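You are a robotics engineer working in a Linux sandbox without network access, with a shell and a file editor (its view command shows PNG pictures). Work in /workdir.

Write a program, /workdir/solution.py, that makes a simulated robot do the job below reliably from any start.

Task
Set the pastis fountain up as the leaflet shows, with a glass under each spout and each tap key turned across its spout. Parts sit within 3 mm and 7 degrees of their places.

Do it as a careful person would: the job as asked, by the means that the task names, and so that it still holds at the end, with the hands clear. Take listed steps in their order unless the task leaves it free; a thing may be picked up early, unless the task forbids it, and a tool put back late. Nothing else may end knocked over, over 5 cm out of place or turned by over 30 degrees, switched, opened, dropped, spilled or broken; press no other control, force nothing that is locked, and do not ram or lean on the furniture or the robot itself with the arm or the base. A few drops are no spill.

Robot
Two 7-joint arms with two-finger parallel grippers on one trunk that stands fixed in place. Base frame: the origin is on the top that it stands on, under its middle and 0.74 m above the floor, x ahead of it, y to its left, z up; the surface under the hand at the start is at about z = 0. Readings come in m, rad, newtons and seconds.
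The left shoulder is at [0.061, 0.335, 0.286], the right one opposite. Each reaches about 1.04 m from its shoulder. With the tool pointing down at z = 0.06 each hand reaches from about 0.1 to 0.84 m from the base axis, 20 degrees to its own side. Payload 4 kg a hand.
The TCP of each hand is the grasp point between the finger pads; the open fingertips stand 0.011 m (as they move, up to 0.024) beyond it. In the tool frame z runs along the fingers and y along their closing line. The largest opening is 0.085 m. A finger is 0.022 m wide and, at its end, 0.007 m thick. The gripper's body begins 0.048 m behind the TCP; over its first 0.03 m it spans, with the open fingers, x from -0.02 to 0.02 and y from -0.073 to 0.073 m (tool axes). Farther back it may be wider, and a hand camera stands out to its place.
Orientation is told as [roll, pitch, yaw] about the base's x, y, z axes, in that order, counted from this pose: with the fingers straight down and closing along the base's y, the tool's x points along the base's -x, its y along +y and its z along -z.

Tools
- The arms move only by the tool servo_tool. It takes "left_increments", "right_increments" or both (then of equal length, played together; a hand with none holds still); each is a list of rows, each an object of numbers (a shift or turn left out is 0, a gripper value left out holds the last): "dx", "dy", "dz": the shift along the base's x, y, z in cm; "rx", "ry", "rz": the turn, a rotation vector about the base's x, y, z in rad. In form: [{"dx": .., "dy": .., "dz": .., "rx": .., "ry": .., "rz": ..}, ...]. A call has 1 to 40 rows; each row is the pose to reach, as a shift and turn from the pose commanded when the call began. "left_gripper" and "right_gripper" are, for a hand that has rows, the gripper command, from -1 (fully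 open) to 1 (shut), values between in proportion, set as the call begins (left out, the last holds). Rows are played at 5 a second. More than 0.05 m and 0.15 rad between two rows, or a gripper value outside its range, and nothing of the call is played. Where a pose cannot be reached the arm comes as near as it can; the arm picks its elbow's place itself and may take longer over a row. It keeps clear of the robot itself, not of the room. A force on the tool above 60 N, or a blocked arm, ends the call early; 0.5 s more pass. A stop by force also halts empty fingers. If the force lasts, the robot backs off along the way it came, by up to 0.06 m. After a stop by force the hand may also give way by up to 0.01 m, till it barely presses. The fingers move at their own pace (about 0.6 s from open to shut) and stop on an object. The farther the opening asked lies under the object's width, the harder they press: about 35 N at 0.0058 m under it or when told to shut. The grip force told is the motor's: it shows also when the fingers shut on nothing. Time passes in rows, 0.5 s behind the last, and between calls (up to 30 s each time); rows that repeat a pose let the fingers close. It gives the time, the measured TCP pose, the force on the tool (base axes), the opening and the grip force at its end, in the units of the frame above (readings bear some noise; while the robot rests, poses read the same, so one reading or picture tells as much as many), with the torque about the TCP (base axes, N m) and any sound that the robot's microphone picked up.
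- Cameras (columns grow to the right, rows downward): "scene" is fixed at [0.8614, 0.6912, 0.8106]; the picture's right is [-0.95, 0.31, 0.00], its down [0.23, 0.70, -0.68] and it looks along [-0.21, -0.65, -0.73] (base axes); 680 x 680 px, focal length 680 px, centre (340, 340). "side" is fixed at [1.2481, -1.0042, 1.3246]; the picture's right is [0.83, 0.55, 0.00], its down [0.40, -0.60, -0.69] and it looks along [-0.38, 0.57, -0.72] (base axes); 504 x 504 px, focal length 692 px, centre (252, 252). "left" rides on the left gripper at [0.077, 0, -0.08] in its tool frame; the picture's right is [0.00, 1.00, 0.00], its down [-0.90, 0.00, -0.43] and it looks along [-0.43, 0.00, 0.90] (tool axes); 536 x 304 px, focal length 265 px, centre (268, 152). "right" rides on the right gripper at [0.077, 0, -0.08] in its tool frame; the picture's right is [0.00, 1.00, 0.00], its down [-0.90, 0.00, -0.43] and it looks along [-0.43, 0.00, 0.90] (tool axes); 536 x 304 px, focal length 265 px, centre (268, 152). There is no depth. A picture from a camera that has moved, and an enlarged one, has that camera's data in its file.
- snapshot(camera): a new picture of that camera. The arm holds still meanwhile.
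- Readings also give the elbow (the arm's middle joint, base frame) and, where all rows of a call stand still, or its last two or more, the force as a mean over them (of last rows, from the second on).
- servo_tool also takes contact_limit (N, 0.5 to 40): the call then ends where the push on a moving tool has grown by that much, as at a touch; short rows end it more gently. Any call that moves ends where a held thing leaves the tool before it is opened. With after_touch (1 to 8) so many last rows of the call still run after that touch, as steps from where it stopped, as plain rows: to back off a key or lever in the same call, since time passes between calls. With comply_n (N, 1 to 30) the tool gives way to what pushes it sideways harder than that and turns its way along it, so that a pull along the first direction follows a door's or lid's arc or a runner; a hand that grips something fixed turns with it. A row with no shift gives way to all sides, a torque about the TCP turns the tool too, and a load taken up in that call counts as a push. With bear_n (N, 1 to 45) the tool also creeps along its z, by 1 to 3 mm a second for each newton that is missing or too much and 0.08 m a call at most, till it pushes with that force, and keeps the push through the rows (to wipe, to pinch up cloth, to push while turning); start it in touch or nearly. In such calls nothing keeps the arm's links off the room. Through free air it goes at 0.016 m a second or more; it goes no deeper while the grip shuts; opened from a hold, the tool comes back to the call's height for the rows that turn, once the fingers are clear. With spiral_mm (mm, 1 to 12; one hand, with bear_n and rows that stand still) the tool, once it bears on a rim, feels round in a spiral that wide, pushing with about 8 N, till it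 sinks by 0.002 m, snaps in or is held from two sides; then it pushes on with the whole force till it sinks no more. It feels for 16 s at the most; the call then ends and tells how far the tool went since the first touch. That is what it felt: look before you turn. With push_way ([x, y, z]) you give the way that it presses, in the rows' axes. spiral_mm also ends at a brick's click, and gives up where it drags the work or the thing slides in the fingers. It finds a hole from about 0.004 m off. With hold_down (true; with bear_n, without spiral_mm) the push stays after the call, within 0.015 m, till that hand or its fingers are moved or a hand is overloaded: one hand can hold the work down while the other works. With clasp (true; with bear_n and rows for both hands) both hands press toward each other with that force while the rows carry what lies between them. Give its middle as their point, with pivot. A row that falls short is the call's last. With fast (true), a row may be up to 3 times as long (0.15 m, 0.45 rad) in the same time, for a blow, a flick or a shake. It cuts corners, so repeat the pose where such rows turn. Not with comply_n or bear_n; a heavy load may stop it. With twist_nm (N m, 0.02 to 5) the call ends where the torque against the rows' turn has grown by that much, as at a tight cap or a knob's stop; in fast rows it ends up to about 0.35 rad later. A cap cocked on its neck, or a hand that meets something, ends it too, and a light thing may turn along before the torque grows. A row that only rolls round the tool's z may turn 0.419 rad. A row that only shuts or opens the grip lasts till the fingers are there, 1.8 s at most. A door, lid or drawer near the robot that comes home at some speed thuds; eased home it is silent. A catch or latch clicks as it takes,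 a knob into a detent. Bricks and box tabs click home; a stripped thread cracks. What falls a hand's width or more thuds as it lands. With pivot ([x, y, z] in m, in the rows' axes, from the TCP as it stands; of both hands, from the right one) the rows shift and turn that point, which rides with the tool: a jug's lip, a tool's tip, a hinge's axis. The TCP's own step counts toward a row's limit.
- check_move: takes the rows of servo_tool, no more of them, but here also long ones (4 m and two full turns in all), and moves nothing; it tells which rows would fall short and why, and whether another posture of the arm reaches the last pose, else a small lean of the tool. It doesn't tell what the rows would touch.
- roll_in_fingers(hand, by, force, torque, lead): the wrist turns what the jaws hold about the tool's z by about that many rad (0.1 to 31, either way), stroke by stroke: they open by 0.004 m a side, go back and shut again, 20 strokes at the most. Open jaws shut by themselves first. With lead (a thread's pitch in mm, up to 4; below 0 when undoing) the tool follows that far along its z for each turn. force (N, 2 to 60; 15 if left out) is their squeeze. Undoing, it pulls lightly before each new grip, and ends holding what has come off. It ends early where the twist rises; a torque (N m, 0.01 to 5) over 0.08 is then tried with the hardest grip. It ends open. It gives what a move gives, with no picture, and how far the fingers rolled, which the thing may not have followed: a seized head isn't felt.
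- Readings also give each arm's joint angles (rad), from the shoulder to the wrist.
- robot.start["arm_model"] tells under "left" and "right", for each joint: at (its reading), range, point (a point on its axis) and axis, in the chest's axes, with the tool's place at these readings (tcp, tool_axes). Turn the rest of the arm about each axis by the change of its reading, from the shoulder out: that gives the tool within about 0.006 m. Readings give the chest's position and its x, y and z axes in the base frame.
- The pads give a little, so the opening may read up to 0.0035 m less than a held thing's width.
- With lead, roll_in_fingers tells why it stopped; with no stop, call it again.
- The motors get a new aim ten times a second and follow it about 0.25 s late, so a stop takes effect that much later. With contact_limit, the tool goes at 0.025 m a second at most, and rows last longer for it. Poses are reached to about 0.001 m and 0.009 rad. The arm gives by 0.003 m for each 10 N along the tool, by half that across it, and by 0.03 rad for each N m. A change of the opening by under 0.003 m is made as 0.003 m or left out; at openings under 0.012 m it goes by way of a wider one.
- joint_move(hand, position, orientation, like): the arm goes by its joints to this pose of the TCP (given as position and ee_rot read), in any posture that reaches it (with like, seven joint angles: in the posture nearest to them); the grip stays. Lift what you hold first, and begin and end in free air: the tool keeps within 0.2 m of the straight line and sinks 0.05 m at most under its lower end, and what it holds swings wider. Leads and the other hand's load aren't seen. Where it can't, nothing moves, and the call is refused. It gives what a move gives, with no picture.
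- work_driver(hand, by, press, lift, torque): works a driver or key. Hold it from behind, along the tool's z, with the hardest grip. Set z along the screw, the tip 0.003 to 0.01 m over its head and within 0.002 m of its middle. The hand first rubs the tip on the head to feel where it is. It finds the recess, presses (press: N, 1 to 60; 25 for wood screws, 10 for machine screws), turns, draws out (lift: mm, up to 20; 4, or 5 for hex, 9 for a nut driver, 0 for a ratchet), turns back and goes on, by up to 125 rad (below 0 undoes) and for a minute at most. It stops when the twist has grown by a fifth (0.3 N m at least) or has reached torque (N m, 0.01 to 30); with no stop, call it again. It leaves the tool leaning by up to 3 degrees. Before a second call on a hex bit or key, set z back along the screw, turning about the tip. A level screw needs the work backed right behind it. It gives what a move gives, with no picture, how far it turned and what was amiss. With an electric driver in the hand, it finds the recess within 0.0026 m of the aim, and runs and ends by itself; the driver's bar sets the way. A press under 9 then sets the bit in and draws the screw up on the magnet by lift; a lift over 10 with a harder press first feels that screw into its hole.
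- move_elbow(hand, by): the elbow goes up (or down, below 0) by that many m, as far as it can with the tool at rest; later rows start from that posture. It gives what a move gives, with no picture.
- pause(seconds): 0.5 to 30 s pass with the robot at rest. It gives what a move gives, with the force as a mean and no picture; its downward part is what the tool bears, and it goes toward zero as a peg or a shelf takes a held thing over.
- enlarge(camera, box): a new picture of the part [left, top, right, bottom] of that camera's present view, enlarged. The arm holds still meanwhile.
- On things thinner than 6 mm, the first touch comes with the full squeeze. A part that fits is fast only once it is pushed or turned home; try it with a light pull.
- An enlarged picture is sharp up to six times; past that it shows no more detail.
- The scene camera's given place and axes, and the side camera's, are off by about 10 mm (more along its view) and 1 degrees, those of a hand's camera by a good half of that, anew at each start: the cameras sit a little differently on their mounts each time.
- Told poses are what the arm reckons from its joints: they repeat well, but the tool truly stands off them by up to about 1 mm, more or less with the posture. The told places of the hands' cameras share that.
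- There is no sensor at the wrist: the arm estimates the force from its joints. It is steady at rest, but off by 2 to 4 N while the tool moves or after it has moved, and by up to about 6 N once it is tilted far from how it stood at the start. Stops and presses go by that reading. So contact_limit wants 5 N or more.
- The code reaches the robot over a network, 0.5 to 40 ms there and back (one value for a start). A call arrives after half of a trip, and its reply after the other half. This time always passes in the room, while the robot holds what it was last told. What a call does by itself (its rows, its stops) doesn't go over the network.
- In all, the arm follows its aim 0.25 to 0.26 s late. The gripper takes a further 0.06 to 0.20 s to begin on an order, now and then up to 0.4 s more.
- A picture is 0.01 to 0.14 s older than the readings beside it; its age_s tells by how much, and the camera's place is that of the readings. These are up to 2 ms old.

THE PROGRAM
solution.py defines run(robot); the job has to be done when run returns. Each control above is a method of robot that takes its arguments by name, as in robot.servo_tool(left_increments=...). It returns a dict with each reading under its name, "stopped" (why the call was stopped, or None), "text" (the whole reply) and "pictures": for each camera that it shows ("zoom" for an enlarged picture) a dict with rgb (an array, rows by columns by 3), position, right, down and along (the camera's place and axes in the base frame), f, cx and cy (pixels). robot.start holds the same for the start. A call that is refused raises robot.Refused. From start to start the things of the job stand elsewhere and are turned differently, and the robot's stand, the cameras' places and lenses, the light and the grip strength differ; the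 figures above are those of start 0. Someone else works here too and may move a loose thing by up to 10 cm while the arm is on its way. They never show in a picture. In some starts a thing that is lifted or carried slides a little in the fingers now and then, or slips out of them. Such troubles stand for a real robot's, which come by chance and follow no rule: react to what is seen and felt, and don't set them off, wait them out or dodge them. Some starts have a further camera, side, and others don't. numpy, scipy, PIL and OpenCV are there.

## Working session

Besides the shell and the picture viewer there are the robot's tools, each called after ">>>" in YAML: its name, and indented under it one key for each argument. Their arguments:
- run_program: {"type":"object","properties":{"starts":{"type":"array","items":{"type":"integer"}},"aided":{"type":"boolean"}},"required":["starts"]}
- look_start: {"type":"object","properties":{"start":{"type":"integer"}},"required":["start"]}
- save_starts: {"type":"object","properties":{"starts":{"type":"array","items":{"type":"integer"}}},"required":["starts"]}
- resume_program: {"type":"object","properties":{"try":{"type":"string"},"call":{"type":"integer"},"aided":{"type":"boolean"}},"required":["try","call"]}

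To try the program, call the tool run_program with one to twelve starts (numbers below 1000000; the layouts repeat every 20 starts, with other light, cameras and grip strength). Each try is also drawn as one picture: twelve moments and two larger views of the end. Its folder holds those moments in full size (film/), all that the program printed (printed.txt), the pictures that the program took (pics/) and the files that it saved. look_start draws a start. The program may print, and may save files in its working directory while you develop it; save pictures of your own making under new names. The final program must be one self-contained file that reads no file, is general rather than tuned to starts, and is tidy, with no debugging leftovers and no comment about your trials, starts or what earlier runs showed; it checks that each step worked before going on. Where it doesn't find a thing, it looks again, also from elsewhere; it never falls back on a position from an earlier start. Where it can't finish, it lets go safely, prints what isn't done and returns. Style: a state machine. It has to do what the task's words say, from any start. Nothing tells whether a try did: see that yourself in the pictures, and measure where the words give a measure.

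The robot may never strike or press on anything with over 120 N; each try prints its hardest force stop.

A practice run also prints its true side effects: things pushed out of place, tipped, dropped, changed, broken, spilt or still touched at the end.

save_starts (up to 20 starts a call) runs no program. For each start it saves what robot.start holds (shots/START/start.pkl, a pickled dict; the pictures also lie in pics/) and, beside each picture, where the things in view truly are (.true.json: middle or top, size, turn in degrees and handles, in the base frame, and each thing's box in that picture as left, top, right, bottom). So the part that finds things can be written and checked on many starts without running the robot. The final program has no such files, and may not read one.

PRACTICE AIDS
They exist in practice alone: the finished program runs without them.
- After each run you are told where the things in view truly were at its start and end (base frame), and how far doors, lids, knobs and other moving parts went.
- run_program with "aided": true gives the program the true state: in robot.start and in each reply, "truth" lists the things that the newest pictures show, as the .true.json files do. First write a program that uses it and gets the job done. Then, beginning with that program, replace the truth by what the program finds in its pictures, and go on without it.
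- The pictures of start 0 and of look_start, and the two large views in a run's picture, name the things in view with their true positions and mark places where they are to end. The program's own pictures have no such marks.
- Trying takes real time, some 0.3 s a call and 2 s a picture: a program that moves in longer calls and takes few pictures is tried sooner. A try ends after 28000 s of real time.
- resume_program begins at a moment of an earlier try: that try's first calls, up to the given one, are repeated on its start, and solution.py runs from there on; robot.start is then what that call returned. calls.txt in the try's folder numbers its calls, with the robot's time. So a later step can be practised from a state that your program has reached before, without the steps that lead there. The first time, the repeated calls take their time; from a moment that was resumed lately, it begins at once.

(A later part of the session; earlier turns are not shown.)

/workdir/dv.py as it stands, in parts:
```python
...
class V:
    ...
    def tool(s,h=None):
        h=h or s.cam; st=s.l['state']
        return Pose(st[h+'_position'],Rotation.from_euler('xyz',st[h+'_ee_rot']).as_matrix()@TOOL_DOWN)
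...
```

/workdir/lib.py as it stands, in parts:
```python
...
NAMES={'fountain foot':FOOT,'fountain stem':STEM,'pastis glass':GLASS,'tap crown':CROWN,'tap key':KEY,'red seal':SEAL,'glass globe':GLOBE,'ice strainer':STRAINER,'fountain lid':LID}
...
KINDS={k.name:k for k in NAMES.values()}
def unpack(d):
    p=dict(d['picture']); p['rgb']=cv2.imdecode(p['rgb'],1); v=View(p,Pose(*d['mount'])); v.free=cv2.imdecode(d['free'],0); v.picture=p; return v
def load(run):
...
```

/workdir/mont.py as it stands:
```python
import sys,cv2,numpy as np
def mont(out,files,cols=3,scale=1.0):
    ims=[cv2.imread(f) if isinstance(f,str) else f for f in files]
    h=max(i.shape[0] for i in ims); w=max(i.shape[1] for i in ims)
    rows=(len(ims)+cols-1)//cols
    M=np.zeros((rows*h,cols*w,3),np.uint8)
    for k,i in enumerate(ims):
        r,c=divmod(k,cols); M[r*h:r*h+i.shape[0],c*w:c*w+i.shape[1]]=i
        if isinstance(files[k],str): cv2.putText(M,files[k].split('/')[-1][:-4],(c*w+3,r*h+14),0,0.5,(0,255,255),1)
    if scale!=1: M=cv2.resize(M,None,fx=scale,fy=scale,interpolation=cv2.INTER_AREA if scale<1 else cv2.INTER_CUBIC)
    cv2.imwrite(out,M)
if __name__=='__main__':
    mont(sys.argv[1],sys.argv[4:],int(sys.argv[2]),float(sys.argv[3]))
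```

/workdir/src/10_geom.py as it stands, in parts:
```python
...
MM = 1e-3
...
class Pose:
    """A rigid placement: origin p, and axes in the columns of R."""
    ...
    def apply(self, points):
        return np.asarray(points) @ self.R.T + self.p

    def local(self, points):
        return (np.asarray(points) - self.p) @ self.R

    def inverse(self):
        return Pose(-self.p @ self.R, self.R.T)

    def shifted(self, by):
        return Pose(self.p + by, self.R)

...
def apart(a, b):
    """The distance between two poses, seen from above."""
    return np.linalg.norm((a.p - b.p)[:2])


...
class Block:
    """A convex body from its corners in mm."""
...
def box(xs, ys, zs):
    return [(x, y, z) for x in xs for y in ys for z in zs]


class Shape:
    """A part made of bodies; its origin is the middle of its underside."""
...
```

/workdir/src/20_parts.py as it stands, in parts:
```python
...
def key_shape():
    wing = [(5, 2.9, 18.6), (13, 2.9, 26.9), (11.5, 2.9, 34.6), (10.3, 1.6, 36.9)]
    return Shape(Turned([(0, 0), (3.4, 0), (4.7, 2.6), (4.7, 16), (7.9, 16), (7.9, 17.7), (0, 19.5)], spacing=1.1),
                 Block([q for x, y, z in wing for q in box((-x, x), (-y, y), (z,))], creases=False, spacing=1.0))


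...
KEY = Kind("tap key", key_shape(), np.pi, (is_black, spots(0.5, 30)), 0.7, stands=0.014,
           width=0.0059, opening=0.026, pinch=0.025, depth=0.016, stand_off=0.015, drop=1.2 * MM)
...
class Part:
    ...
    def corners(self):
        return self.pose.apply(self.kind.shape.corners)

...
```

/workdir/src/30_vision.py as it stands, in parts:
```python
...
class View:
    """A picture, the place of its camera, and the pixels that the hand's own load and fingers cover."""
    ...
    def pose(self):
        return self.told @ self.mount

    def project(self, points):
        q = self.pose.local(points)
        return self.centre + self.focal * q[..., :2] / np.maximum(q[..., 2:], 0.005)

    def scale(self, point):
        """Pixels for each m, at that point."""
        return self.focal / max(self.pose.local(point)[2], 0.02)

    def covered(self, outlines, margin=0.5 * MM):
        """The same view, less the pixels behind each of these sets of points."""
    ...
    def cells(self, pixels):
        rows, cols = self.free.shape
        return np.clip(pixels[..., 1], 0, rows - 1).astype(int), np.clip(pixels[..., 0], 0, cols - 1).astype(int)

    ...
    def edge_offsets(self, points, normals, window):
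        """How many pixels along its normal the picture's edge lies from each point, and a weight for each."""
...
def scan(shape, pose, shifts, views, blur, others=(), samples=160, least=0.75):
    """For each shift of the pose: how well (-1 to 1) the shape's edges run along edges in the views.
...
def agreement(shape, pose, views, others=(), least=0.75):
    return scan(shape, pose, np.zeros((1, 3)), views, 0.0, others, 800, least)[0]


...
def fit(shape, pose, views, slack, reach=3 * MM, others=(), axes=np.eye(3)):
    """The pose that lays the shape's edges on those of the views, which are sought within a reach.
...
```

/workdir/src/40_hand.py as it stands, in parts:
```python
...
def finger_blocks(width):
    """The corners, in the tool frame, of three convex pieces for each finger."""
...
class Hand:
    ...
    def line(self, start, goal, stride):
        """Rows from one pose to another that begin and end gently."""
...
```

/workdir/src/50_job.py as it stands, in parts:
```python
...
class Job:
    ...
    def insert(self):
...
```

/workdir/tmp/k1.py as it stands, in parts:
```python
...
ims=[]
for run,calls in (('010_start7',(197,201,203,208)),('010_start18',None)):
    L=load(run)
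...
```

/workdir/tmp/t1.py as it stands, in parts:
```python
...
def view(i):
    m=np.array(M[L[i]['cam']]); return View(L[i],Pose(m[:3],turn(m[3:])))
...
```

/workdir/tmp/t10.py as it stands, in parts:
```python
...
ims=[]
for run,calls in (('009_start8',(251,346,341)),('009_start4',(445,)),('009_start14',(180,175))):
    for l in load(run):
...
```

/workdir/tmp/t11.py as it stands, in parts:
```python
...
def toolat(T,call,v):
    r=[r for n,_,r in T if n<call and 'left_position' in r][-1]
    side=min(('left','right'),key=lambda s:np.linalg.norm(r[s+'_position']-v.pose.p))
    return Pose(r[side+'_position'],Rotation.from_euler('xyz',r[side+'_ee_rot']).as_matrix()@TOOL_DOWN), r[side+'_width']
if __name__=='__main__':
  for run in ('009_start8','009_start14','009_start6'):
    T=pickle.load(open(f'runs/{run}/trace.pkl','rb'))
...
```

```bash
cd /workdir && cat > tmp/mkheld.py <<'E'
import sys; sys.path.insert(0,'/workdir'); sys.path.insert(0,'/workdir/tmp')
from lib import *
from t11 import toolat
out=[]
for d in sorted(glob.glob('runs/009_*')+glob.glob('runs/01*')):
    run=d.split('/')[-1]
    if not os.path.exists(d+'/trace.pkl'): continue
    T=pickle.load(open(d+'/trace.pkl','rb')); R=pickle.load(open(d+'/log.pkl','rb'))
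    first=None
    for l in R:
        if l['tag']=='examine': first=None
        if l['tag']!='load': continue
        v=unpack(l['views'][0]); tool,w=toolat(T,l['call'],v); k=KINDS[l['kind']]
        before=Pose(*l['before'])
        if first is None: first=tool.inverse()@before; idx=0
        else: idx+=1
        ts=[t for t in v.picture['truth'] or [] if NAMES.get(t['name']) is k]
        t=min(ts,key=lambda t:np.linalg.norm(t['centre']-before.apply(k.shape.middle))) if ts else None
        pic=dict(l['views'][0]['picture']); pic['truth']=None
        out.append(dict(run=run,call=l['call'],kind=k.name,picture=pic,mount=l['views'][0]['mount'],tool=(tool.p,tool.R),w=w,first=(first.p,first.R),idx=idx,truth=t,before=l['before']))
pickle.dump(out,open('tmp/held.pkl','wb')); print(len(out))
E
python3 tmp/mkheld.py; ls -la tmp/held.pkl
cat > tmp/held.py <<'E'
import sys; sys.path.insert(0,'/workdir')
from lib import *
def held(kind):
    for h in pickle.load(open('/workdir/tmp/held.pkl','rb')):
        if h['kind']!=kind.name: continue
        p=dict(h['picture']); p['rgb']=cv2.imdecode(p['rgb'],1); h['view']=View(p,Pose(*h['mount']))
        for k in ('tool','first','before'): h[k]=Pose(*h[k])
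        yield h
E
cat > tmp/k2.py <<'E'
from held import *
ims=[]
for i,h in enumerate(held(KEY)):
    if i%19: continue
    v=h['view']; v.image=255*(v.image/255)**0.5
    im=cv2.resize(v.image[...,::-1].astype(np.uint8),None,fx=3,fy=3,interpolation=cv2.INTER_CUBIC)
    ims.append(im[100:850,680:930])
mont('/workdir/tmp/a.png',ims[:12],6,1)
E
cd tmp && python3 k2.py
```

```text
606
-rw-r--r-- 1 agent agent 139659622 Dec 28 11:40 tmp/held.pkl
```

View /workdir/tmp/a.png

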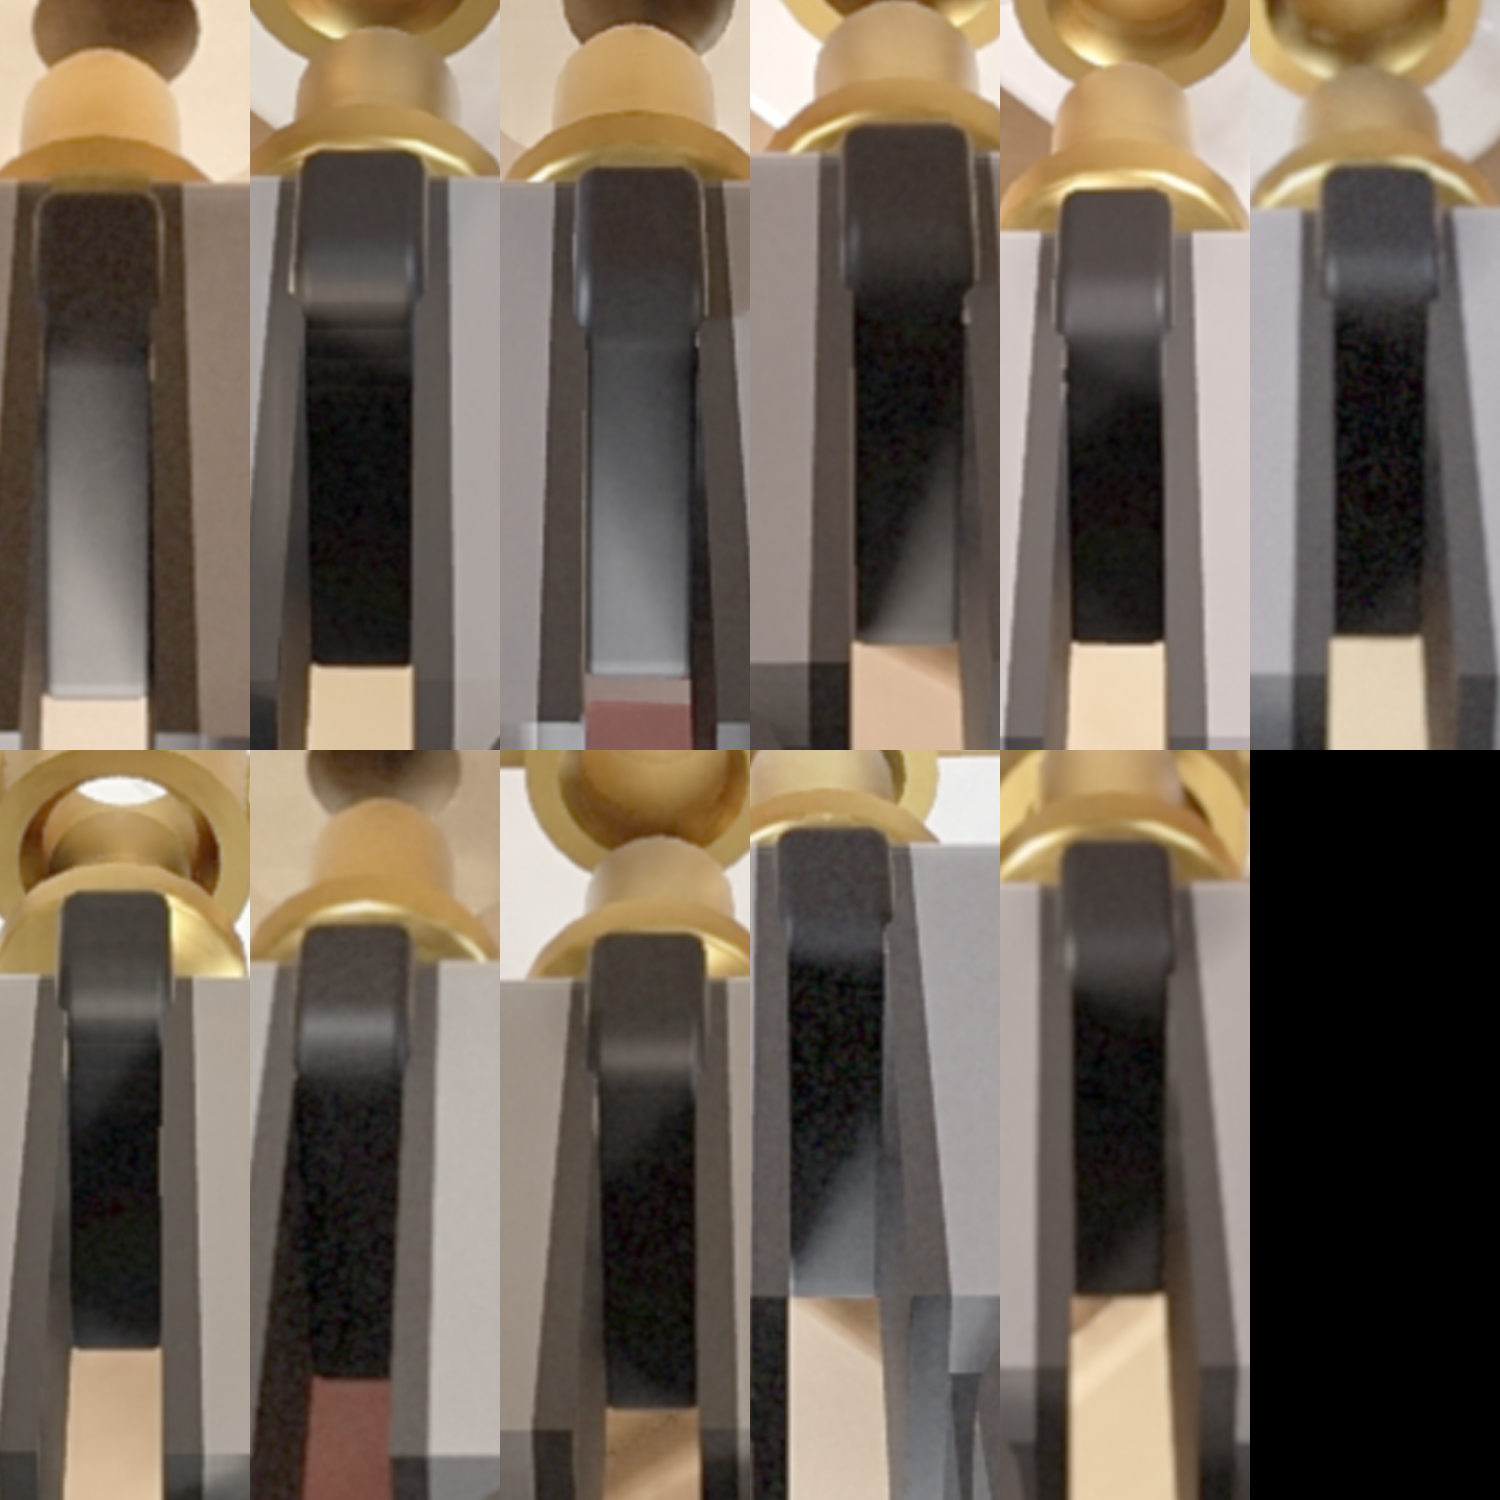

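```bash
cd /workdir/tmp && cat > k3.py <<'E'
from held import *
rows=[]
for h in held(KEY):
    v,tool=h['view'],h['tool']; pose=tool@h['first']
    # near & far tangent points of the wing
    C=KEY.shape.bodies[1].corners.copy(); C[:,1]=0; P=pose.apply(C); u=v.project(P)
    out=[]
    for i in (u[:,1].argmin(),u[:,1].argmax()):
        pts=P[i]+np.outer(np.linspace(-1,1,5)*MM,tool.R[:,1]); n=np.tile([0,1.0],(5,1)); s=v.scale(P[i])
        o,w=v.edge_offsets(pts,n,2.5*MM*s); out+= [np.median(o)/s/MM,np.median(w)]
        rel=tool.local(P[i])-tool.local(v.pose.p); out+=[np.arctan2(-rel[0],rel[2])]
    a,b=out[2],out[5]; A=-np.array([[np.cos(a),np.sin(a)],[np.cos(b),np.sin(b)]])
    d=np.linalg.solve(A,[out[0],out[3]])
    t=h['truth']; tr=(tool.local(t['centre'])-tool.local(pose.apply(KEY.shape.middle)))/MM if t else np.zeros(3)
    rows.append((h['run'],h['call'],h['idx'],np.round(out,2),d.round(1),tr.round(1)))
for r in rows:
    if r[2]<3 and r[0] in ('009_start4','009_start6','009_start12','010_start18','010_start10','010_start17','010_start19'): print(*r)
E
python3 k3.py
```

```text
009_start12 168 0 [-1.84  0.77  0.6   0.1   0.87  0.81] [ 6.8 -6.7] [ 0.3 -0.1 -0.3]
009_start12 172 1 [0.37 0.82 0.6  0.45 0.86 0.81] [-0.1 -0.6] [-1.   0.8 -0.1]
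009_start12 187 0 [-0.08  0.9   0.55 -0.34  0.68  0.77] [-0.6  1.1] [ 0.4 -0.  -0.4]
009_start12 191 1 [ 0.08  0.86  0.55 -0.24  0.92  0.77] [-0.8  1.2] [ 0.3 -0.7 -0.5]
009_start12 205 0 [-0.28  0.91  0.55 -0.69  0.66  0.77] [-0.8  1.8] [-0.1  0.   0.2]
009_start12 210 1 [-0.01  0.81  0.55 -0.41  0.92  0.76] [-1.   1.6] [ 0.5 -0.  -0.6]
009_start12 225 0 [ 0.25  0.66  0.61 -0.56  0.78  0.81] [-2.5  3.1] [ 0.4 -0.2 -0.3]
009_start12 230 1 [1.07 0.62 0.6  0.3  0.85 0.81] [-3.   2.5] [ 0.  -0.7 -0.8]
009_start4 380 0 [-0.99  0.8   0.54 -0.81  0.88  0.75] [ 1.2 -0.1] [-1.  -0.9  0.1]
009_start4 384 1 [ 1.34  0.83  0.54 -0.16  0.68  0.75] [-4.7  5.2] [-0.8 -0.7 -0.6]
009_start4 399 0 [-0.02  0.9   0.56 -0.34  0.77  0.75] [-0.9  1.4] [ 0.2 -0.4 -0.3]
009_start4 404 1 [ 0.27  0.83  0.56 -0.28  0.77  0.75] [-1.7  2.2] [ 0.1  0.1 -0.9]
009_start4 420 0 [ 0.13  0.8   0.54 -0.27  0.9   0.75] [-1.1  1.6] [ 0.2  0.2 -0.4]
009_start4 425 1 [-0.49  0.84  0.54 -0.98  0.9   0.75] [-0.8  2.3] [ 0.1 -0.9 -0.4]
009_start4 440 0 [-0.23  0.89  0.56  0.01  0.77  0.75] [ 0.8 -0.9] [ 1.8  0.4 -2.2]
009_start4 445 1 [0.24 0.79 0.56 0.21 0.93 0.75] [-0.3 -0. ] [ 1.3 -0.6 -1.9]
009_start6 168 0 [ 0.21  0.72  0.57 -0.34  0.85  0.77] [-1.7  2.2] [-1.3 -0.6 -0.4]
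009_start6 172 1 [0.84 0.8  0.57 0.56 0.55 0.77] [-1.4  0.7] [-1.1  0.  -0.2]
009_start6 187 0 [-0.31  0.89  0.56 -0.61  0.85  0.78] [-0.5  1.4] [ 0.6 -0.2 -0.1]
009_start6 191 1 [-0.12  0.74  0.56 -0.77  0.91  0.78] [-1.5  2.6] [0.3 0.3 0.2]
009_start6 205 0 [-0.65  0.88  0.57 -1.11  0.86  0.78] [-0.7  2.2] [0.6 0.1 0. ]
009_start6 209 1 [-0.3   0.87  0.56 -0.96  0.9   0.78] [-1.4  2.8] [ 0.6 -0.1  0. ]
009_start6 224 0 [0.85 0.77 0.57 0.26 0.66 0.77] [-2.3  2. ] [-0.7 -0.7 -1.6]
009_start6 229 1 [0.44 0.83 0.57 0.05 0.86 0.77] [-1.4  1.4] [-1.1 -0.8 -1.1]
010_start10 173 0 [-1.19  0.72  0.58  0.65  0.81  0.78] [ 5.8 -6.7] [-0.4  0.1 -0.9]
010_start10 177 1 [ 0.38  0.72  0.59 -0.21  0.89  0.79] [-1.9  2.1] [ 0.2  0.3 -0.6]
010_start10 179 2 [-0.36  0.69  0.59 -0.31  0.68  0.79] [0.4 0. ] [-0.4 -0.4 -0.2]
010_start10 193 0 [-1.01  0.89  0.6  -0.91  0.78  0.79] [1.1 0.2] [2.1 0.  0.2]
010_start10 197 1 [-0.51  0.9   0.6  -0.98  0.93  0.8 ] [-1.   2.3] [ 1.8 -0.3 -0.5]
010_start10 199 2 [-0.51  0.9   0.6  -1.    0.93  0.79] [-1.1  2.4] [ 1.8 -0.5  0.4]
010_start10 212 0 [-0.41  0.89  0.59  0.04  0.72  0.79] [ 1.6 -1.7] [ 1.  -0.5  0.1]
010_start10 216 1 [ 0.49  0.77  0.59 -0.21  0.92  0.79] [-2.4  2.7] [ 0.8 -0.4  0.1]
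010_start10 218 2 [ 0.36  0.79  0.6  -0.26  0.92  0.79] [-2.1  2.4] [ 0.5  0.  -0.5]
010_start10 232 0 [ 1.    0.72  0.59 -0.27  0.92  0.79] [-4.4  4.8] [-1.5 -0.6  2.5]
010_start10 236 1 [ 1.03  0.77  0.59 -0.19  0.92  0.79] [-4.3  4.5] [-1.8 -0.9  1.8]
010_start10 238 2 [ 0.85  0.76  0.6  -0.35  0.91  0.79] [-4.1  4.6] [-1.5 -0.7  2. ]
010_start10 252 0 [ 0.59  0.75  0.58 -0.24  0.85  0.79] [-2.7  3. ] [-0.1 -0.2 -0.5]
010_start10 257 1 [1.54 0.89 0.57 0.72 0.77 0.78] [-3.3  2.3] [-0.  -0.6 -0.4]
010_start10 259 2 [0.99 0.89 0.58 0.2  0.8  0.78] [-2.9  2.6] [ 0.4  0.1 -0.6]
010_start17 181 0 [0.28 0.87 0.51 0.13 0.93 0.72] [-0.6  0.5] [ 1.1 -0.8 -0.7]
010_start17 185 1 [-0.83  0.84  0.52 -0.97  0.92  0.72] [0.4 1.1] [ 1.4  0.  -0.6]
010_start17 187 2 [-0.76  0.86  0.52 -0.94  0.92  0.72] [0.2 1.3] [ 1.5  0.1 -0.6]
010_start17 201 0 [-0.17  0.91  0.53 -0.92  0.65  0.73] [-1.7  3.3] [ 0.4  0.5 -0.4]
010_start17 205 1 [-0.32  0.75  0.53 -1.01  0.88  0.73] [-1.4  3.1] [ 0.6  0.5 -0.5]
010_start17 207 2 [-0.21  0.77  0.53 -0.92  0.9   0.73] [-1.6  3.1] [ 1.8  0.1 -0.5]
010_start17 220 0 [-0.1   0.91  0.53 -0.84  0.65  0.73] [-1.8  3.2] [0.4 0.3 0.5]
010_start17 224 1 [ 0.17  0.87  0.53 -0.58  0.88  0.73] [-2.   3.1] [ 0.6  0.3 -0.4]
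010_start17 228 2 [ 0.1   0.84  0.53 -0.67  0.85  0.73] [-2.   3.2] [0.4 0.7 0.3]
010_start17 242 0 [-0.02  0.85  0.51 -0.66  0.81  0.72] [-1.5  2.8] [ 1.5  0.1 -0.1]
010_start17 247 1 [0.9  0.84 0.51 0.44 0.86 0.71] [-1.9  1.5] [ 1.5 -0.6  0.2]
010_start17 249 2 [1.04 0.85 0.51 0.49 0.87 0.71] [-2.2  1.8] [ 1.5 -0.6  0.2]
010_start18 175 0 [ 0.39  0.84  0.55 -0.04  0.88  0.75] [-1.4  1.6] [ 0.1 -0.3 -0.8]
010_start18 179 1 [0.93 0.84 0.55 0.45 0.91 0.75] [-2.   1.5] [ 1.4  0.  -0.3]
010_start18 181 2 [0.8  0.82 0.55 0.4  0.92 0.75] [-1.7  1.2] [ 1.2 -0.1 -0.6]
010_start18 195 0 [-0.45  0.89  0.57 -0.71  0.76  0.78] [-0.3  1.3] [ 1.6 -0.  -0.1]
010_start18 199 1 [ 0.12  0.88  0.57 -0.49  0.91  0.78] [-1.7  2.4] [ 0.8  0.8 -0.1]
010_start18 201 2 [ 0.07  0.87  0.57 -0.56  0.9   0.78] [-1.7  2.5] [ 1.1  0.4 -0.6]
010_start18 214 0 [-0.78  0.88  0.57 -0.57  0.72  0.78] [ 1.2 -0.4] [1.8 0.4 0.1]
010_start18 218 1 [-0.09  0.77  0.57 -0.64  0.92  0.78] [-1.4  2.3] [ 1.1 -0.2  0.3]
010_start18 220 2 [-0.2   0.78  0.58 -0.7   0.9   0.78] [-1.2  2.2] [ 1.2 -0.  -0.1]
010_start18 234 0 [0.43 0.81 0.55 0.   0.93 0.75] [-1.5  1.6] [ 0.8 -0.1  0.1]
010_start18 239 1 [ 1.4   0.21  0.56 -1.47  0.26  0.76] [-8.7 11.4] [ 0.9 -0.3  5.3]
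010_start18 241 2 [1.83 0.34 0.56 0.56 0.25 0.76] [-4.8  4.3] [0.4 0.1 5.1]
010_start18 255 0 [ 0.32  0.85  0.56 -0.27  0.89  0.76] [-1.8  2.3] [-0.2 -0.1 -0.8]
010_start18 259 1 [ 0.51  0.85  0.56 -0.08  0.92  0.76] [-2.   2.2] [-0.4 -0.5 -0.1]
010_start18 261 2 [0.59 0.82 0.56 0.   0.89 0.76] [-2.   2.1] [-0.4 -0.7 -0.6]
010_start19 175 0 [ 0.25  0.76  0.55 -0.29  0.9   0.74] [-1.7  2.2] [ 1.1 -0.3 -0.4]
010_start19 179 1 [ 0.61  0.75  0.54 -0.02  0.89  0.74] [-2.1  2.4] [ 0.8  0.2 -0.3]
010_start19 181 2 [0.82 0.82 0.54 0.33 0.88 0.74] [-1.9  1.6] [ 1.3 -0.3  0.2]
010_start19 195 0 [-0.78  0.88  0.59 -1.07  0.7   0.78] [-0.2  1.7] [ 0.8 -0.3 -0. ]
010_start19 199 1 [ 0.19  0.74  0.58 -0.47  0.91  0.78] [-2.   2.7] [ 0.5 -0.5  0.2]
010_start19 201 2 [-0.55  0.75  0.59 -1.27  0.92  0.78] [-1.6  3.4] [ 0.3 -0.1  0.4]
010_start19 214 0 [-0.57  0.89  0.58 -0.41  0.68  0.77] [ 0.9 -0.3] [ 0.7 -0.3  0.3]
010_start19 218 1 [ 0.51  0.86  0.58 -0.2   0.91  0.77] [-2.4  2.8] [0.9 0.1 0.2]
010_start19 220 2 [ 0.49  0.83  0.58 -0.23  0.9   0.77] [-2.4  2.8] [ 0.6  0.1 -0.1]
010_start19 234 0 [-0.08  0.76  0.55 -0.92  0.71  0.75] [-2.2  3.7] [ 1.2 -0.1  0.6]
010_start19 239 1 [-0.53  0.81  0.55 -1.08  0.67  0.75] [-1.   2.7] [ 1.  -0.1  0.2]
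010_start19 241 2 [-0.82  0.8   0.56 -1.33  0.79  0.75] [-0.7  2.7] [0.9 0.1 0.1]
```

```bash
cd /workdir/tmp && cat > k4.py <<'E'
from held import *
# profile along the slit, aligned on the far end, averaged over non-slid pictures
P=[];S=np.arange(-30,10,0.1); marks=[]
for h in held(KEY):
    v,tool=h['view'],h['tool']; pose=tool@h['first']; t=h['truth']
    if not t or h['idx']>2: continue
    tr=(tool.local(t['centre'])-tool.local(pose.apply(KEY.shape.middle)))/MM
    if abs(tr[2])>1.2: continue
    C=KEY.shape.bodies[1].corners.copy(); C[:,1]=0; Q=pose.apply(C); i=v.project(Q)[:,1].argmax()
    pts=Q[i]+np.outer(np.linspace(-1,1,5)*MM,tool.R[:,1]); s=v.scale(Q[i])
    o,w=v.edge_offsets(pts,np.tile([0,1.0],(5,1)),2.5*MM*s)
    if np.median(w)<0.85: continue
    u0=v.project(Q[i])[1]; 
    dx=np.median(o)/((v.project(Q[i]+tool.R[:,0]*MM)[1]-u0))
    pose=pose.shifted(tool.R[:,0]*MM*dx)
    # sample along the line y=0, z=26.9 (key frame), x varying: sight-line coordinate
    sgn=np.sign(pose.R[:,0]@tool.R[:,0])
    X=np.c_[sgn*np.arange(-24,24,0.05),np.zeros(960),np.full(960,26.9)]*MM
    u=v.project(pose.apply(X))-0.5
    pr=np.mean([cv2.remap(v.image,(u+[d,0]).astype(np.float32)[None],None,cv2.INTER_LINEAR)[0] for d in (-2,0,2)],0)
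    P.append(pr)
    eye=pose.local(v.pose.p)/MM; eye[0]*=sgn
    marks.append([x+(eye[0]-x)*(26.9-z)/(eye[2]-z) for x,z in ((3.4,0),(4.7,2.6),(7.9,16),(7.9,17.7),(13,26.9),(-10.3,36.9))])
P=np.array(P); print(P.shape, np.mean(marks,0), np.std(marks,0))
im=np.clip(255*(P/255)**0.6,0,255).astype(np.uint8)[...,::-1]; im=cv2.resize(im,None,fx=1.6,fy=6,interpolation=cv2.INTER_NEAREST)
for j,m in enumerate(marks):
    for x in m: cv2.circle(im,(int((x+24)/0.05*1.6),j*6+3),1,(0,255,0),-1)
cv2.imwrite('a.png',im)
g=np.linalg.norm(P[:,4:]-P[:,:-4],axis=-1); xs=np.arange(-24,24,0.05)[2:-2]
M=np.array(marks)
for k in range(6):
    off=[]
    for gi,m in zip(g,M[:,k]):
        w=np.abs(xs-m)<0.9; off.append(xs[w][gi[w].argmax()]-m)
    print(k,np.percentile(off,[10,25,50,75,90]).round(2))
E
python3 k4.py
```

```text
(84, 960, 3) [ 18.6313  18.4927  14.5169  13.5712  13.     -19.7716] [0.7543 0.696  0.3562 0.3067 0.     0.4959]
0 [-0.16  0.12  0.25  0.35  0.47]
1 [-0.09  0.26  0.41  0.5   0.58]
2 [0.1  0.18 0.32 0.43 0.51]
3 [-0.88 -0.87 -0.75 -0.48 -0.27]
4 [-0.9  -0.85 -0.7  -0.5  -0.25]
5 [-0.06 -0.03 -0.01  0.02  0.04]
```

View /workdir/tmp/a.png

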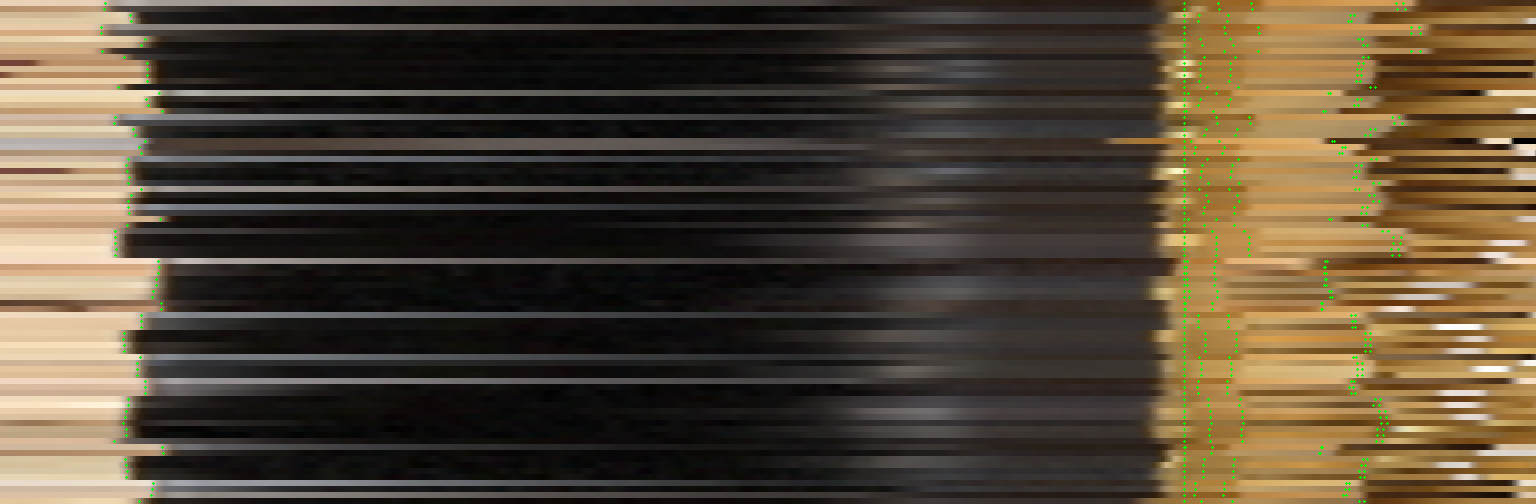

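```bash
cd /workdir && sed -i 's/wing = \[(5, 2.9, 18.6), (13, 2.9, 26.9), (11.5, 2.9, 34.6), (10.3, 1.6, 36.9)\]/wing = [(5, 2.9, 18.6), (13, 2.9, 28.5), (11.8, 2.9, 34.6), (10.6, 2.2, 36.9)]/' src/20_parts.py && cd tmp && cat > k5.py <<'E'
from held import *
import sys
wing = [(5, 2.9, 18.6), (13, 2.9, 28.5), (11.8, 2.9, 34.6), (10.6, 2.2, 36.9)]
sp=float(sys.argv[1]); mg=float(sys.argv[2]); blur=float(sys.argv[3])
SH=Shape(KEY.shape.bodies[0],Block([q for x, y, z in wing for q in box((-x, x), (-y, y), (z,))], creases=False, spacing=sp))
rng=np.random.default_rng(0); E=[]; t0=time.time()
for h in held(KEY):
    tool=h['tool']; v=h['view'].covered((tool.apply(b) for b in finger_blocks(h['w'])),mg*MM); pose=tool@h['first']; t=h['truth']
    if not t or h['idx']>2: continue
    tr=(tool.local(t['centre'])-tool.local(pose.apply(KEY.shape.middle)))/MM
    slides=np.array([(x,0,z) for x in np.arange(-9,9,0.25) for z in np.arange(-4,8,0.5)])*MM@tool.R.T
    sc=scan(SH,pose,slides,[v],blur*MM,(),2000,0.3); st=pose.shifted(slides[sc.argmax()])
    p=fit(SH,st,[v],[2*MM,1*MM,3*MM,0.02,0.003,0.02],1*MM,(),tool.R)
    d=(p.p-pose.p)@tool.R/MM; d0=(st.p-pose.p)@tool.R/MM
    E.append(np.r_[d-tr,d0-tr,d])
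    if np.abs(d-tr)[[0,2]].max()>2 or abs(tr[2])>2: print(h['run'],h['call'],h['idx'],'sweep',d0.round(1),'fit',d.round(1),'truth',tr.round(1),round(sc.max(),2),round(agreement(SH,p,[v],(),0.3),2))
E=np.array(E); print(len(E),np.median(E,0).round(2),(1.48*np.median(np.abs(E-np.median(E,0)),0)).round(2),time.time()-t0)
E
python3 k5.py 0.3 1.4 0.3
```

```text
009_start12 187 0 sweep [ 8.5  0.  -4. ] fit [ 9.4 -0.  -4. ] truth [ 0.4 -0.  -0.4] 0.38 0.4
009_start13 233 1 sweep [-2.  0.  4.] fit [-0.8  0.4  2.6] truth [ 0.2 -0.3 -0.7] 0.35 0.38
009_start14 176 0 sweep [-1.7  0.   4. ] fit [-1.   0.6  2.8] truth [ 1.   0.7 -0.1] 0.3 0.34
009_start14 195 0 sweep [ 8.3 -0.  -3.5] fit [ 8.9 -0.1 -2.8] truth [ 1.6 -1.  -0.4] 0.4 0.45
009_start14 213 0 sweep [ 6.7  0.  -1. ] fit [ 7.6  0.1 -0.9] truth [ 1.4 -0.5 -0.5] 0.43 0.46
009_start14 232 0 sweep [-2.8 -0.   4. ] fit [-2.1  0.2  3.2] truth [-0.   0.7  0. ] 0.25 0.25
009_start14 237 1 sweep [-0.8 -0.   3. ] fit [-0.1  1.   2.2] truth [0.4 0.2 0. ] 0.24 0.33
009_start15 188 0 sweep [5. 0. 0.] fit [ 5.9  0.8 -0.2] truth [-1.2 -0.4  0.1] 0.38 0.31
009_start16 175 0 sweep [-0.5 -0.   3. ] fit [-0.5 -0.7  2.4] truth [0.4 0.2 0.1] 0.4 0.48
009_start4 380 0 sweep [ 7.2 -0.   5.5] fit [7.  0.4 6. ] truth [-1.  -0.9  0.1] 0.33 0.35
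009_start4 384 1 sweep [-3. -0.  4.] fit [-2.   0.9  2.9] truth [-0.8 -0.7 -0.6] 0.15 0.21
009_start4 420 0 sweep [ 8.2  0.  -4. ] fit [ 9.2 -0.4 -4.4] truth [ 0.2  0.2 -0.4] 0.33 0.28
009_start4 440 0 sweep [ 1.2 -0.  -0.5] fit [ 2.4 -0.2 -2.2] truth [ 1.8  0.4 -2.2] 0.35 0.34
009_start6 168 0 sweep [ 1.8 -0.  -1. ] fit [ 1.2  0.7 -0.4] truth [-1.3 -0.6 -0.4] 0.29 0.37
009_start6 172 1 sweep [ 5.5 -0.  -1.5] fit [ 5.4 -0.2 -1.6] truth [-1.1  0.  -0.2] 0.25 0.28
009_start6 229 1 sweep [ 1.5  0.  -1. ] fit [ 1.5 -0.4 -1.3] truth [-1.1 -0.8 -1.1] 0.3 0.33
009_start9 207 0 sweep [ 4.3 -0.   2. ] fit [4.4 0.1 1.8] truth [ 0.2 -0.4  0.3] 0.36 0.27
010_start10 173 0 sweep [ 8.3  0.  -1.5] fit [ 8.1  0.1 -1.8] truth [-0.4  0.1 -0.9] 0.34 0.35
010_start10 199 2 sweep [-1.2 -0.   4. ] fit [-0.8 -0.2  3.7] truth [ 1.8 -0.5  0.4] 0.42 0.41
010_start10 216 1 sweep [-2.5 -0.   4. ] fit [-1.7  0.4  3.6] truth [ 0.8 -0.4  0.1] 0.43 0.37
010_start10 232 0 sweep [-3.5  0.   5. ] fit [-2.1 -0.6  2.8] truth [-1.5 -0.6  2.5] 0.39 0.45
010_start10 257 1 sweep [-4.3 -0.   4. ] fit [-3.4 -0.9  3.9] truth [-0.  -0.6 -0.4] 0.29 0.29
010_start10 259 2 sweep [ 8.8  0.  -2.5] fit [ 9.1 -0.3 -3.5] truth [ 0.4  0.1 -0.6] 0.26 0.3
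010_start17 181 0 sweep [-3.2 -0.   7.5] fit [-3.6 -0.5  7.3] truth [ 1.1 -0.8 -0.7] 0.29 0.33
010_start17 185 1 sweep [-2.5 -0.   7.5] fit [-2.6 -0.6  7.9] truth [ 1.4  0.  -0.6] 0.32 0.43
010_start17 187 2 sweep [-2.7 -0.   7.5] fit [-2.8 -0.6  8.1] truth [ 1.5  0.1 -0.6] 0.29 0.42
010_start17 228 2 sweep [ 6.3 -0.  -0.5] fit [6.1 0.2 0.5] truth [0.4 0.7 0.3] 0.39 0.34
010_start17 242 0 sweep [-3.2  0.   7.5] fit [-3.1 -0.1  7.2] truth [ 1.5  0.1 -0.1] 0.36 0.35
010_start17 249 2 sweep [-2.7  0.   5. ] fit [-2.6 -0.1  4.6] truth [ 1.5 -0.6  0.2] 0.29 0.3
010_start18 218 1 sweep [-1.3 -0.   3.5] fit [-0.6 -0.1  2.8] truth [ 1.1 -0.2  0.3] 0.41 0.37
010_start18 239 1 sweep [-0.  -0.   6.5] fit [1.2 0.5 5.5] truth [ 0.9 -0.3  5.3] 0.67 0.74
010_start18 241 2 sweep [-0.2  0.   7.5] fit [0.3 0.6 7.7] truth [0.4 0.1 5.1] 0.47 0.59
010_start19 234 0 sweep [-1.2 -0.   4.5] fit [-0.9  0.9  3.6] truth [ 1.2 -0.1  0.6] 0.32 0.41
010_start19 241 2 sweep [3.8 0.  6.5] fit [3.3 0.2 5.6] truth [0.9 0.1 0.1] 0.29 0.29
010_start28 212 1 sweep [-0.8 -0.   4. ] fit [0.1 0.2 3.3] truth [1.1 0.5 0.6] 0.42 0.39
010_start28 252 1 sweep [-0.7  0.   2. ] fit [ 0.3 -0.2  0.3] truth [ 2.7 -0.1 -0.8] 0.37 0.39
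010_start5 239 2 sweep [ 8.  0. -4.] fit [ 8.3  0.1 -4.5] truth [ 0.8 -0.1 -0.1] 0.48 0.4
010_start7 197 0 sweep [ 0.5 -0.   1.5] fit [ 1.1 -0.2 -0.2] truth [-1.  -0.5 -0.6] 0.48 0.46
010_start8 194 0 sweep [-0.7  0.   3. ] fit [-0.8  0.1  2.8] truth [ 1.  -0.4 -0.3] 0.55 0.57
159 [ 0.12  0.21  0.27 -0.73  0.12  1.56  0.89  0.14  0.03] [1.06 0.65 0.64 1.35 0.41 1.47 0.72 0.51 0.71] 19.576645374298096
```

```bash
cd /workdir/tmp && cat > k6.py <<'E'
from held import *
def key_slide(pose, view, tool):
    """How far a held key has slid along and down the pads. It shows little but its dark wing, in the slit
    between the fingers: the wing's ends are seen at different slants, which tells the two ways apart."""
    eye, wing = tool.local(view.pose.p), tool.local(pose.apply(KEY.shape.bodies[1].corners))
    slants = np.arctan2(eye[0] - wing[:, 0], wing[:, 2] - eye[2])
    ends = wing[[slants.argmin(), slants.argmax()]]
    angles = np.arange(slants.min() - 0.09, slants.max() + 0.09, 0.0005)
    depth = ends[0, 2] - eye[2]
    lines = [np.c_[eye[0] - depth * np.tan(angles), np.full(len(angles), y), np.full(len(angles), ends[0, 2])]
             for y in wing[:, 1].mean() + np.linspace(-1, 1, 5) * MM]
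    colours = ndimage.gaussian_filter1d(view.image[view.cells(view.project(tool.apply(lines)))].mean(0), 2, axis=0)
    brass = (colours[:, 0] - colours[:, 2])[:len(angles) // 2]
    near = np.flatnonzero(brass > 0.5 * (brass[-100:].min() + np.percentile(brass, 90)) ).max(initial=0)
    change = np.linalg.norm(np.gradient(np.sqrt(colours), axis=0), axis=1)
    far = np.argmax(change * (np.abs(angles - angles[near] - np.ptp(slants) + 0.002) < 0.015))
    slopes = np.tan(angles[[near, far]])
    x, z = np.linalg.solve(np.c_[[1, 1], slopes], eye[0] - ends[:, 0] - slopes * (ends[:, 2] - eye[2]))
    return np.array([x,0,z]), slopes
if __name__=='__main__':
  rng=np.random.default_rng(0); E=[]; t0=time.time()
  for h in held(KEY):
    tool=h['tool']; v=h['view'].covered((tool.apply(b) for b in finger_blocks(h['w']))); pose=tool@h['first']; t=h['truth']
    if not t or h['idx']>2: continue
    tr=(tool.local(t['centre'])-tool.local(pose.apply(KEY.shape.middle)))/MM
    d,s=key_slide(pose,v,tool); d=d/MM
    off=np.array([rng.uniform(-6,6),0,rng.uniform(-5,2)]); d2=key_slide(pose.shifted(tool.R@off*MM),v,tool)[0]/MM+off
    E.append(np.r_[d-tr,d,d2-d])
    if np.abs(d-tr)[[0,2]].max()>1.8 or abs(tr[2])>2 or np.abs(d2-d).max()>1: print(h['run'],h['call'],h['idx'],'fit',d.round(1),d2.round(1),'truth',tr.round(1))
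  E=np.array(E); print(len(E),np.median(E,0).round(2),(1.48*np.median(np.abs(E-np.median(E,0)),0)).round(2),time.time()-t0)
E
python3 k6.py
```

```text
009_start12 168 0 fit [ 3.2  0.  -2.9] [ 3.2  0.  -2.9] truth [ 0.3 -0.1 -0.3]
009_start12 172 1 fit [ 1.1  0.  -1.2] [ 0.7  0.  -0.8] truth [-1.   0.8 -0.1]
009_start12 225 0 fit [ 3.7  0.  -2.7] [ 3.5  0.  -2.5] truth [ 0.4 -0.2 -0.3]
009_start13 172 0 fit [ 3.6  0.  -3. ] [ 3.4  0.  -2.8] truth [ 0.7  0.2 -0.3]
009_start13 228 0 fit [ 3.4  0.  -2.8] [ 3.2  0.  -2.6] truth [ 0.8 -0.2 -0.5]
009_start14 199 1 fit [0.4 0.  0.6] [0.4 0.  0.6] truth [ 2.3 -0.2 -0.1]
009_start15 188 0 fit [ 1.   0.  -0.8] [ 1.   0.  -0.8] truth [-1.2 -0.4  0.1]
009_start15 192 1 fit [ 4.1  0.  -6.2] [ 3.9  0.  -5.9] truth [-0.6  0.3  0.1]
009_start16 175 0 fit [ 2.8  0.  -1.9] [ 3.   0.  -2.1] truth [0.4 0.2 0.1]
009_start16 179 1 fit [ 2.9  0.  -1.5] [ 2.9  0.  -1.5] truth [ 1.1 -0.   0. ]
009_start4 380 0 fit [-2.4  0.   4.1] [-2.6  0.   4.3] truth [-1.  -0.9  0.1]
009_start4 384 1 fit [-3.3  0.   4. ] [-3.3  0.   4. ] truth [-0.8 -0.7 -0.6]
009_start4 440 0 fit [ 2.2  0.  -1.9] [ 2.2  0.  -1.9] truth [ 1.8  0.4 -2.2]
009_start6 168 0 fit [ 1.9  0.  -1.2] [ 1.9  0.  -1.2] truth [-1.3 -0.6 -0.4]
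009_start6 229 1 fit [ 1.   0.  -0.7] [ 0.8  0.  -0.5] truth [-1.1 -0.8 -1.1]
010_start10 173 0 fit [ 1.7  0.  -2.3] [ 1.5  0.  -2. ] truth [-0.4  0.1 -0.9]
010_start10 179 2 fit [ 1.7  0.  -0.9] [ 1.6  0.  -0.7] truth [-0.4 -0.4 -0.2]
010_start10 232 0 fit [-1.   0.   1.8] [-1.   0.   1.8] truth [-1.5 -0.6  2.5]
010_start17 224 1 fit [-0.3  0.   1.8] [-0.3  0.   1.8] truth [ 0.6  0.3 -0.4]
010_start18 239 1 fit [2.  0.  4.6] [1.8 0.  4.9] truth [ 0.9 -0.3  5.3]
010_start18 241 2 fit [2.  0.  4.7] [1.8 0.  5. ] truth [0.4 0.1 5.1]
010_start5 237 1 fit [-1.1  0.   0.3] [-0.9  0.   0. ] truth [ 1.2  0.4 -0.8]
010_start7 197 0 fit [ 1.2  0.  -0.3] [ 1.4  0.  -0.5] truth [-1.  -0.5 -0.6]
010_start7 203 2 fit [ 1.1  0.  -0.7] [ 3.6  0.  -4.8] truth [-0.7 -1.   0.3]
159 [ 0.22  0.12  0.3   0.95  0.    0.18 -0.    0.   -0.01] [0.95 0.41 0.7  0.69 0.   0.86 0.04 0.   0.05] 2.665684223175049
```

```bash
cd /workdir/tmp && cat > k7.py <<'E'
from k6 import *
want={('009_start12',168),('009_start12',225),('009_start13',172),('009_start15',192),('009_start4',380),('009_start4',384),('009_start16',175),('010_start10',173),('010_start7',203),('009_start6',168)}
ims=[]
for h in held(KEY):
    if (h['run'],h['call']) not in want: continue
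    tool=h['tool']; v=h['view']; pose=tool@h['first']; d,s=key_slide(pose,v,tool)
    im=cv2.resize((255*(v.image/255)**0.6)[...,::-1].astype(np.uint8),None,fx=3,fy=3,interpolation=cv2.INTER_CUBIC)
    eye=tool.local(v.pose.p)
    for sl in s:
        u=v.project(tool.apply([eye[0]-sl*0.1,0,eye[2]+0.1]))*3; cv2.line(im,(int(u[0])-8,int(u[1])),(int(u[0])+8,int(u[1])),(0,255,0),1)
    im=im[100:850,680:930].copy(); cv2.putText(im,f"{h['run']} {h['call']}",(2,400),0,0.6,(255,255,0),1); ims.append(im)
mont('a.png',ims,5,1)
E
python3 k7.py
```

```text
(no output)
```

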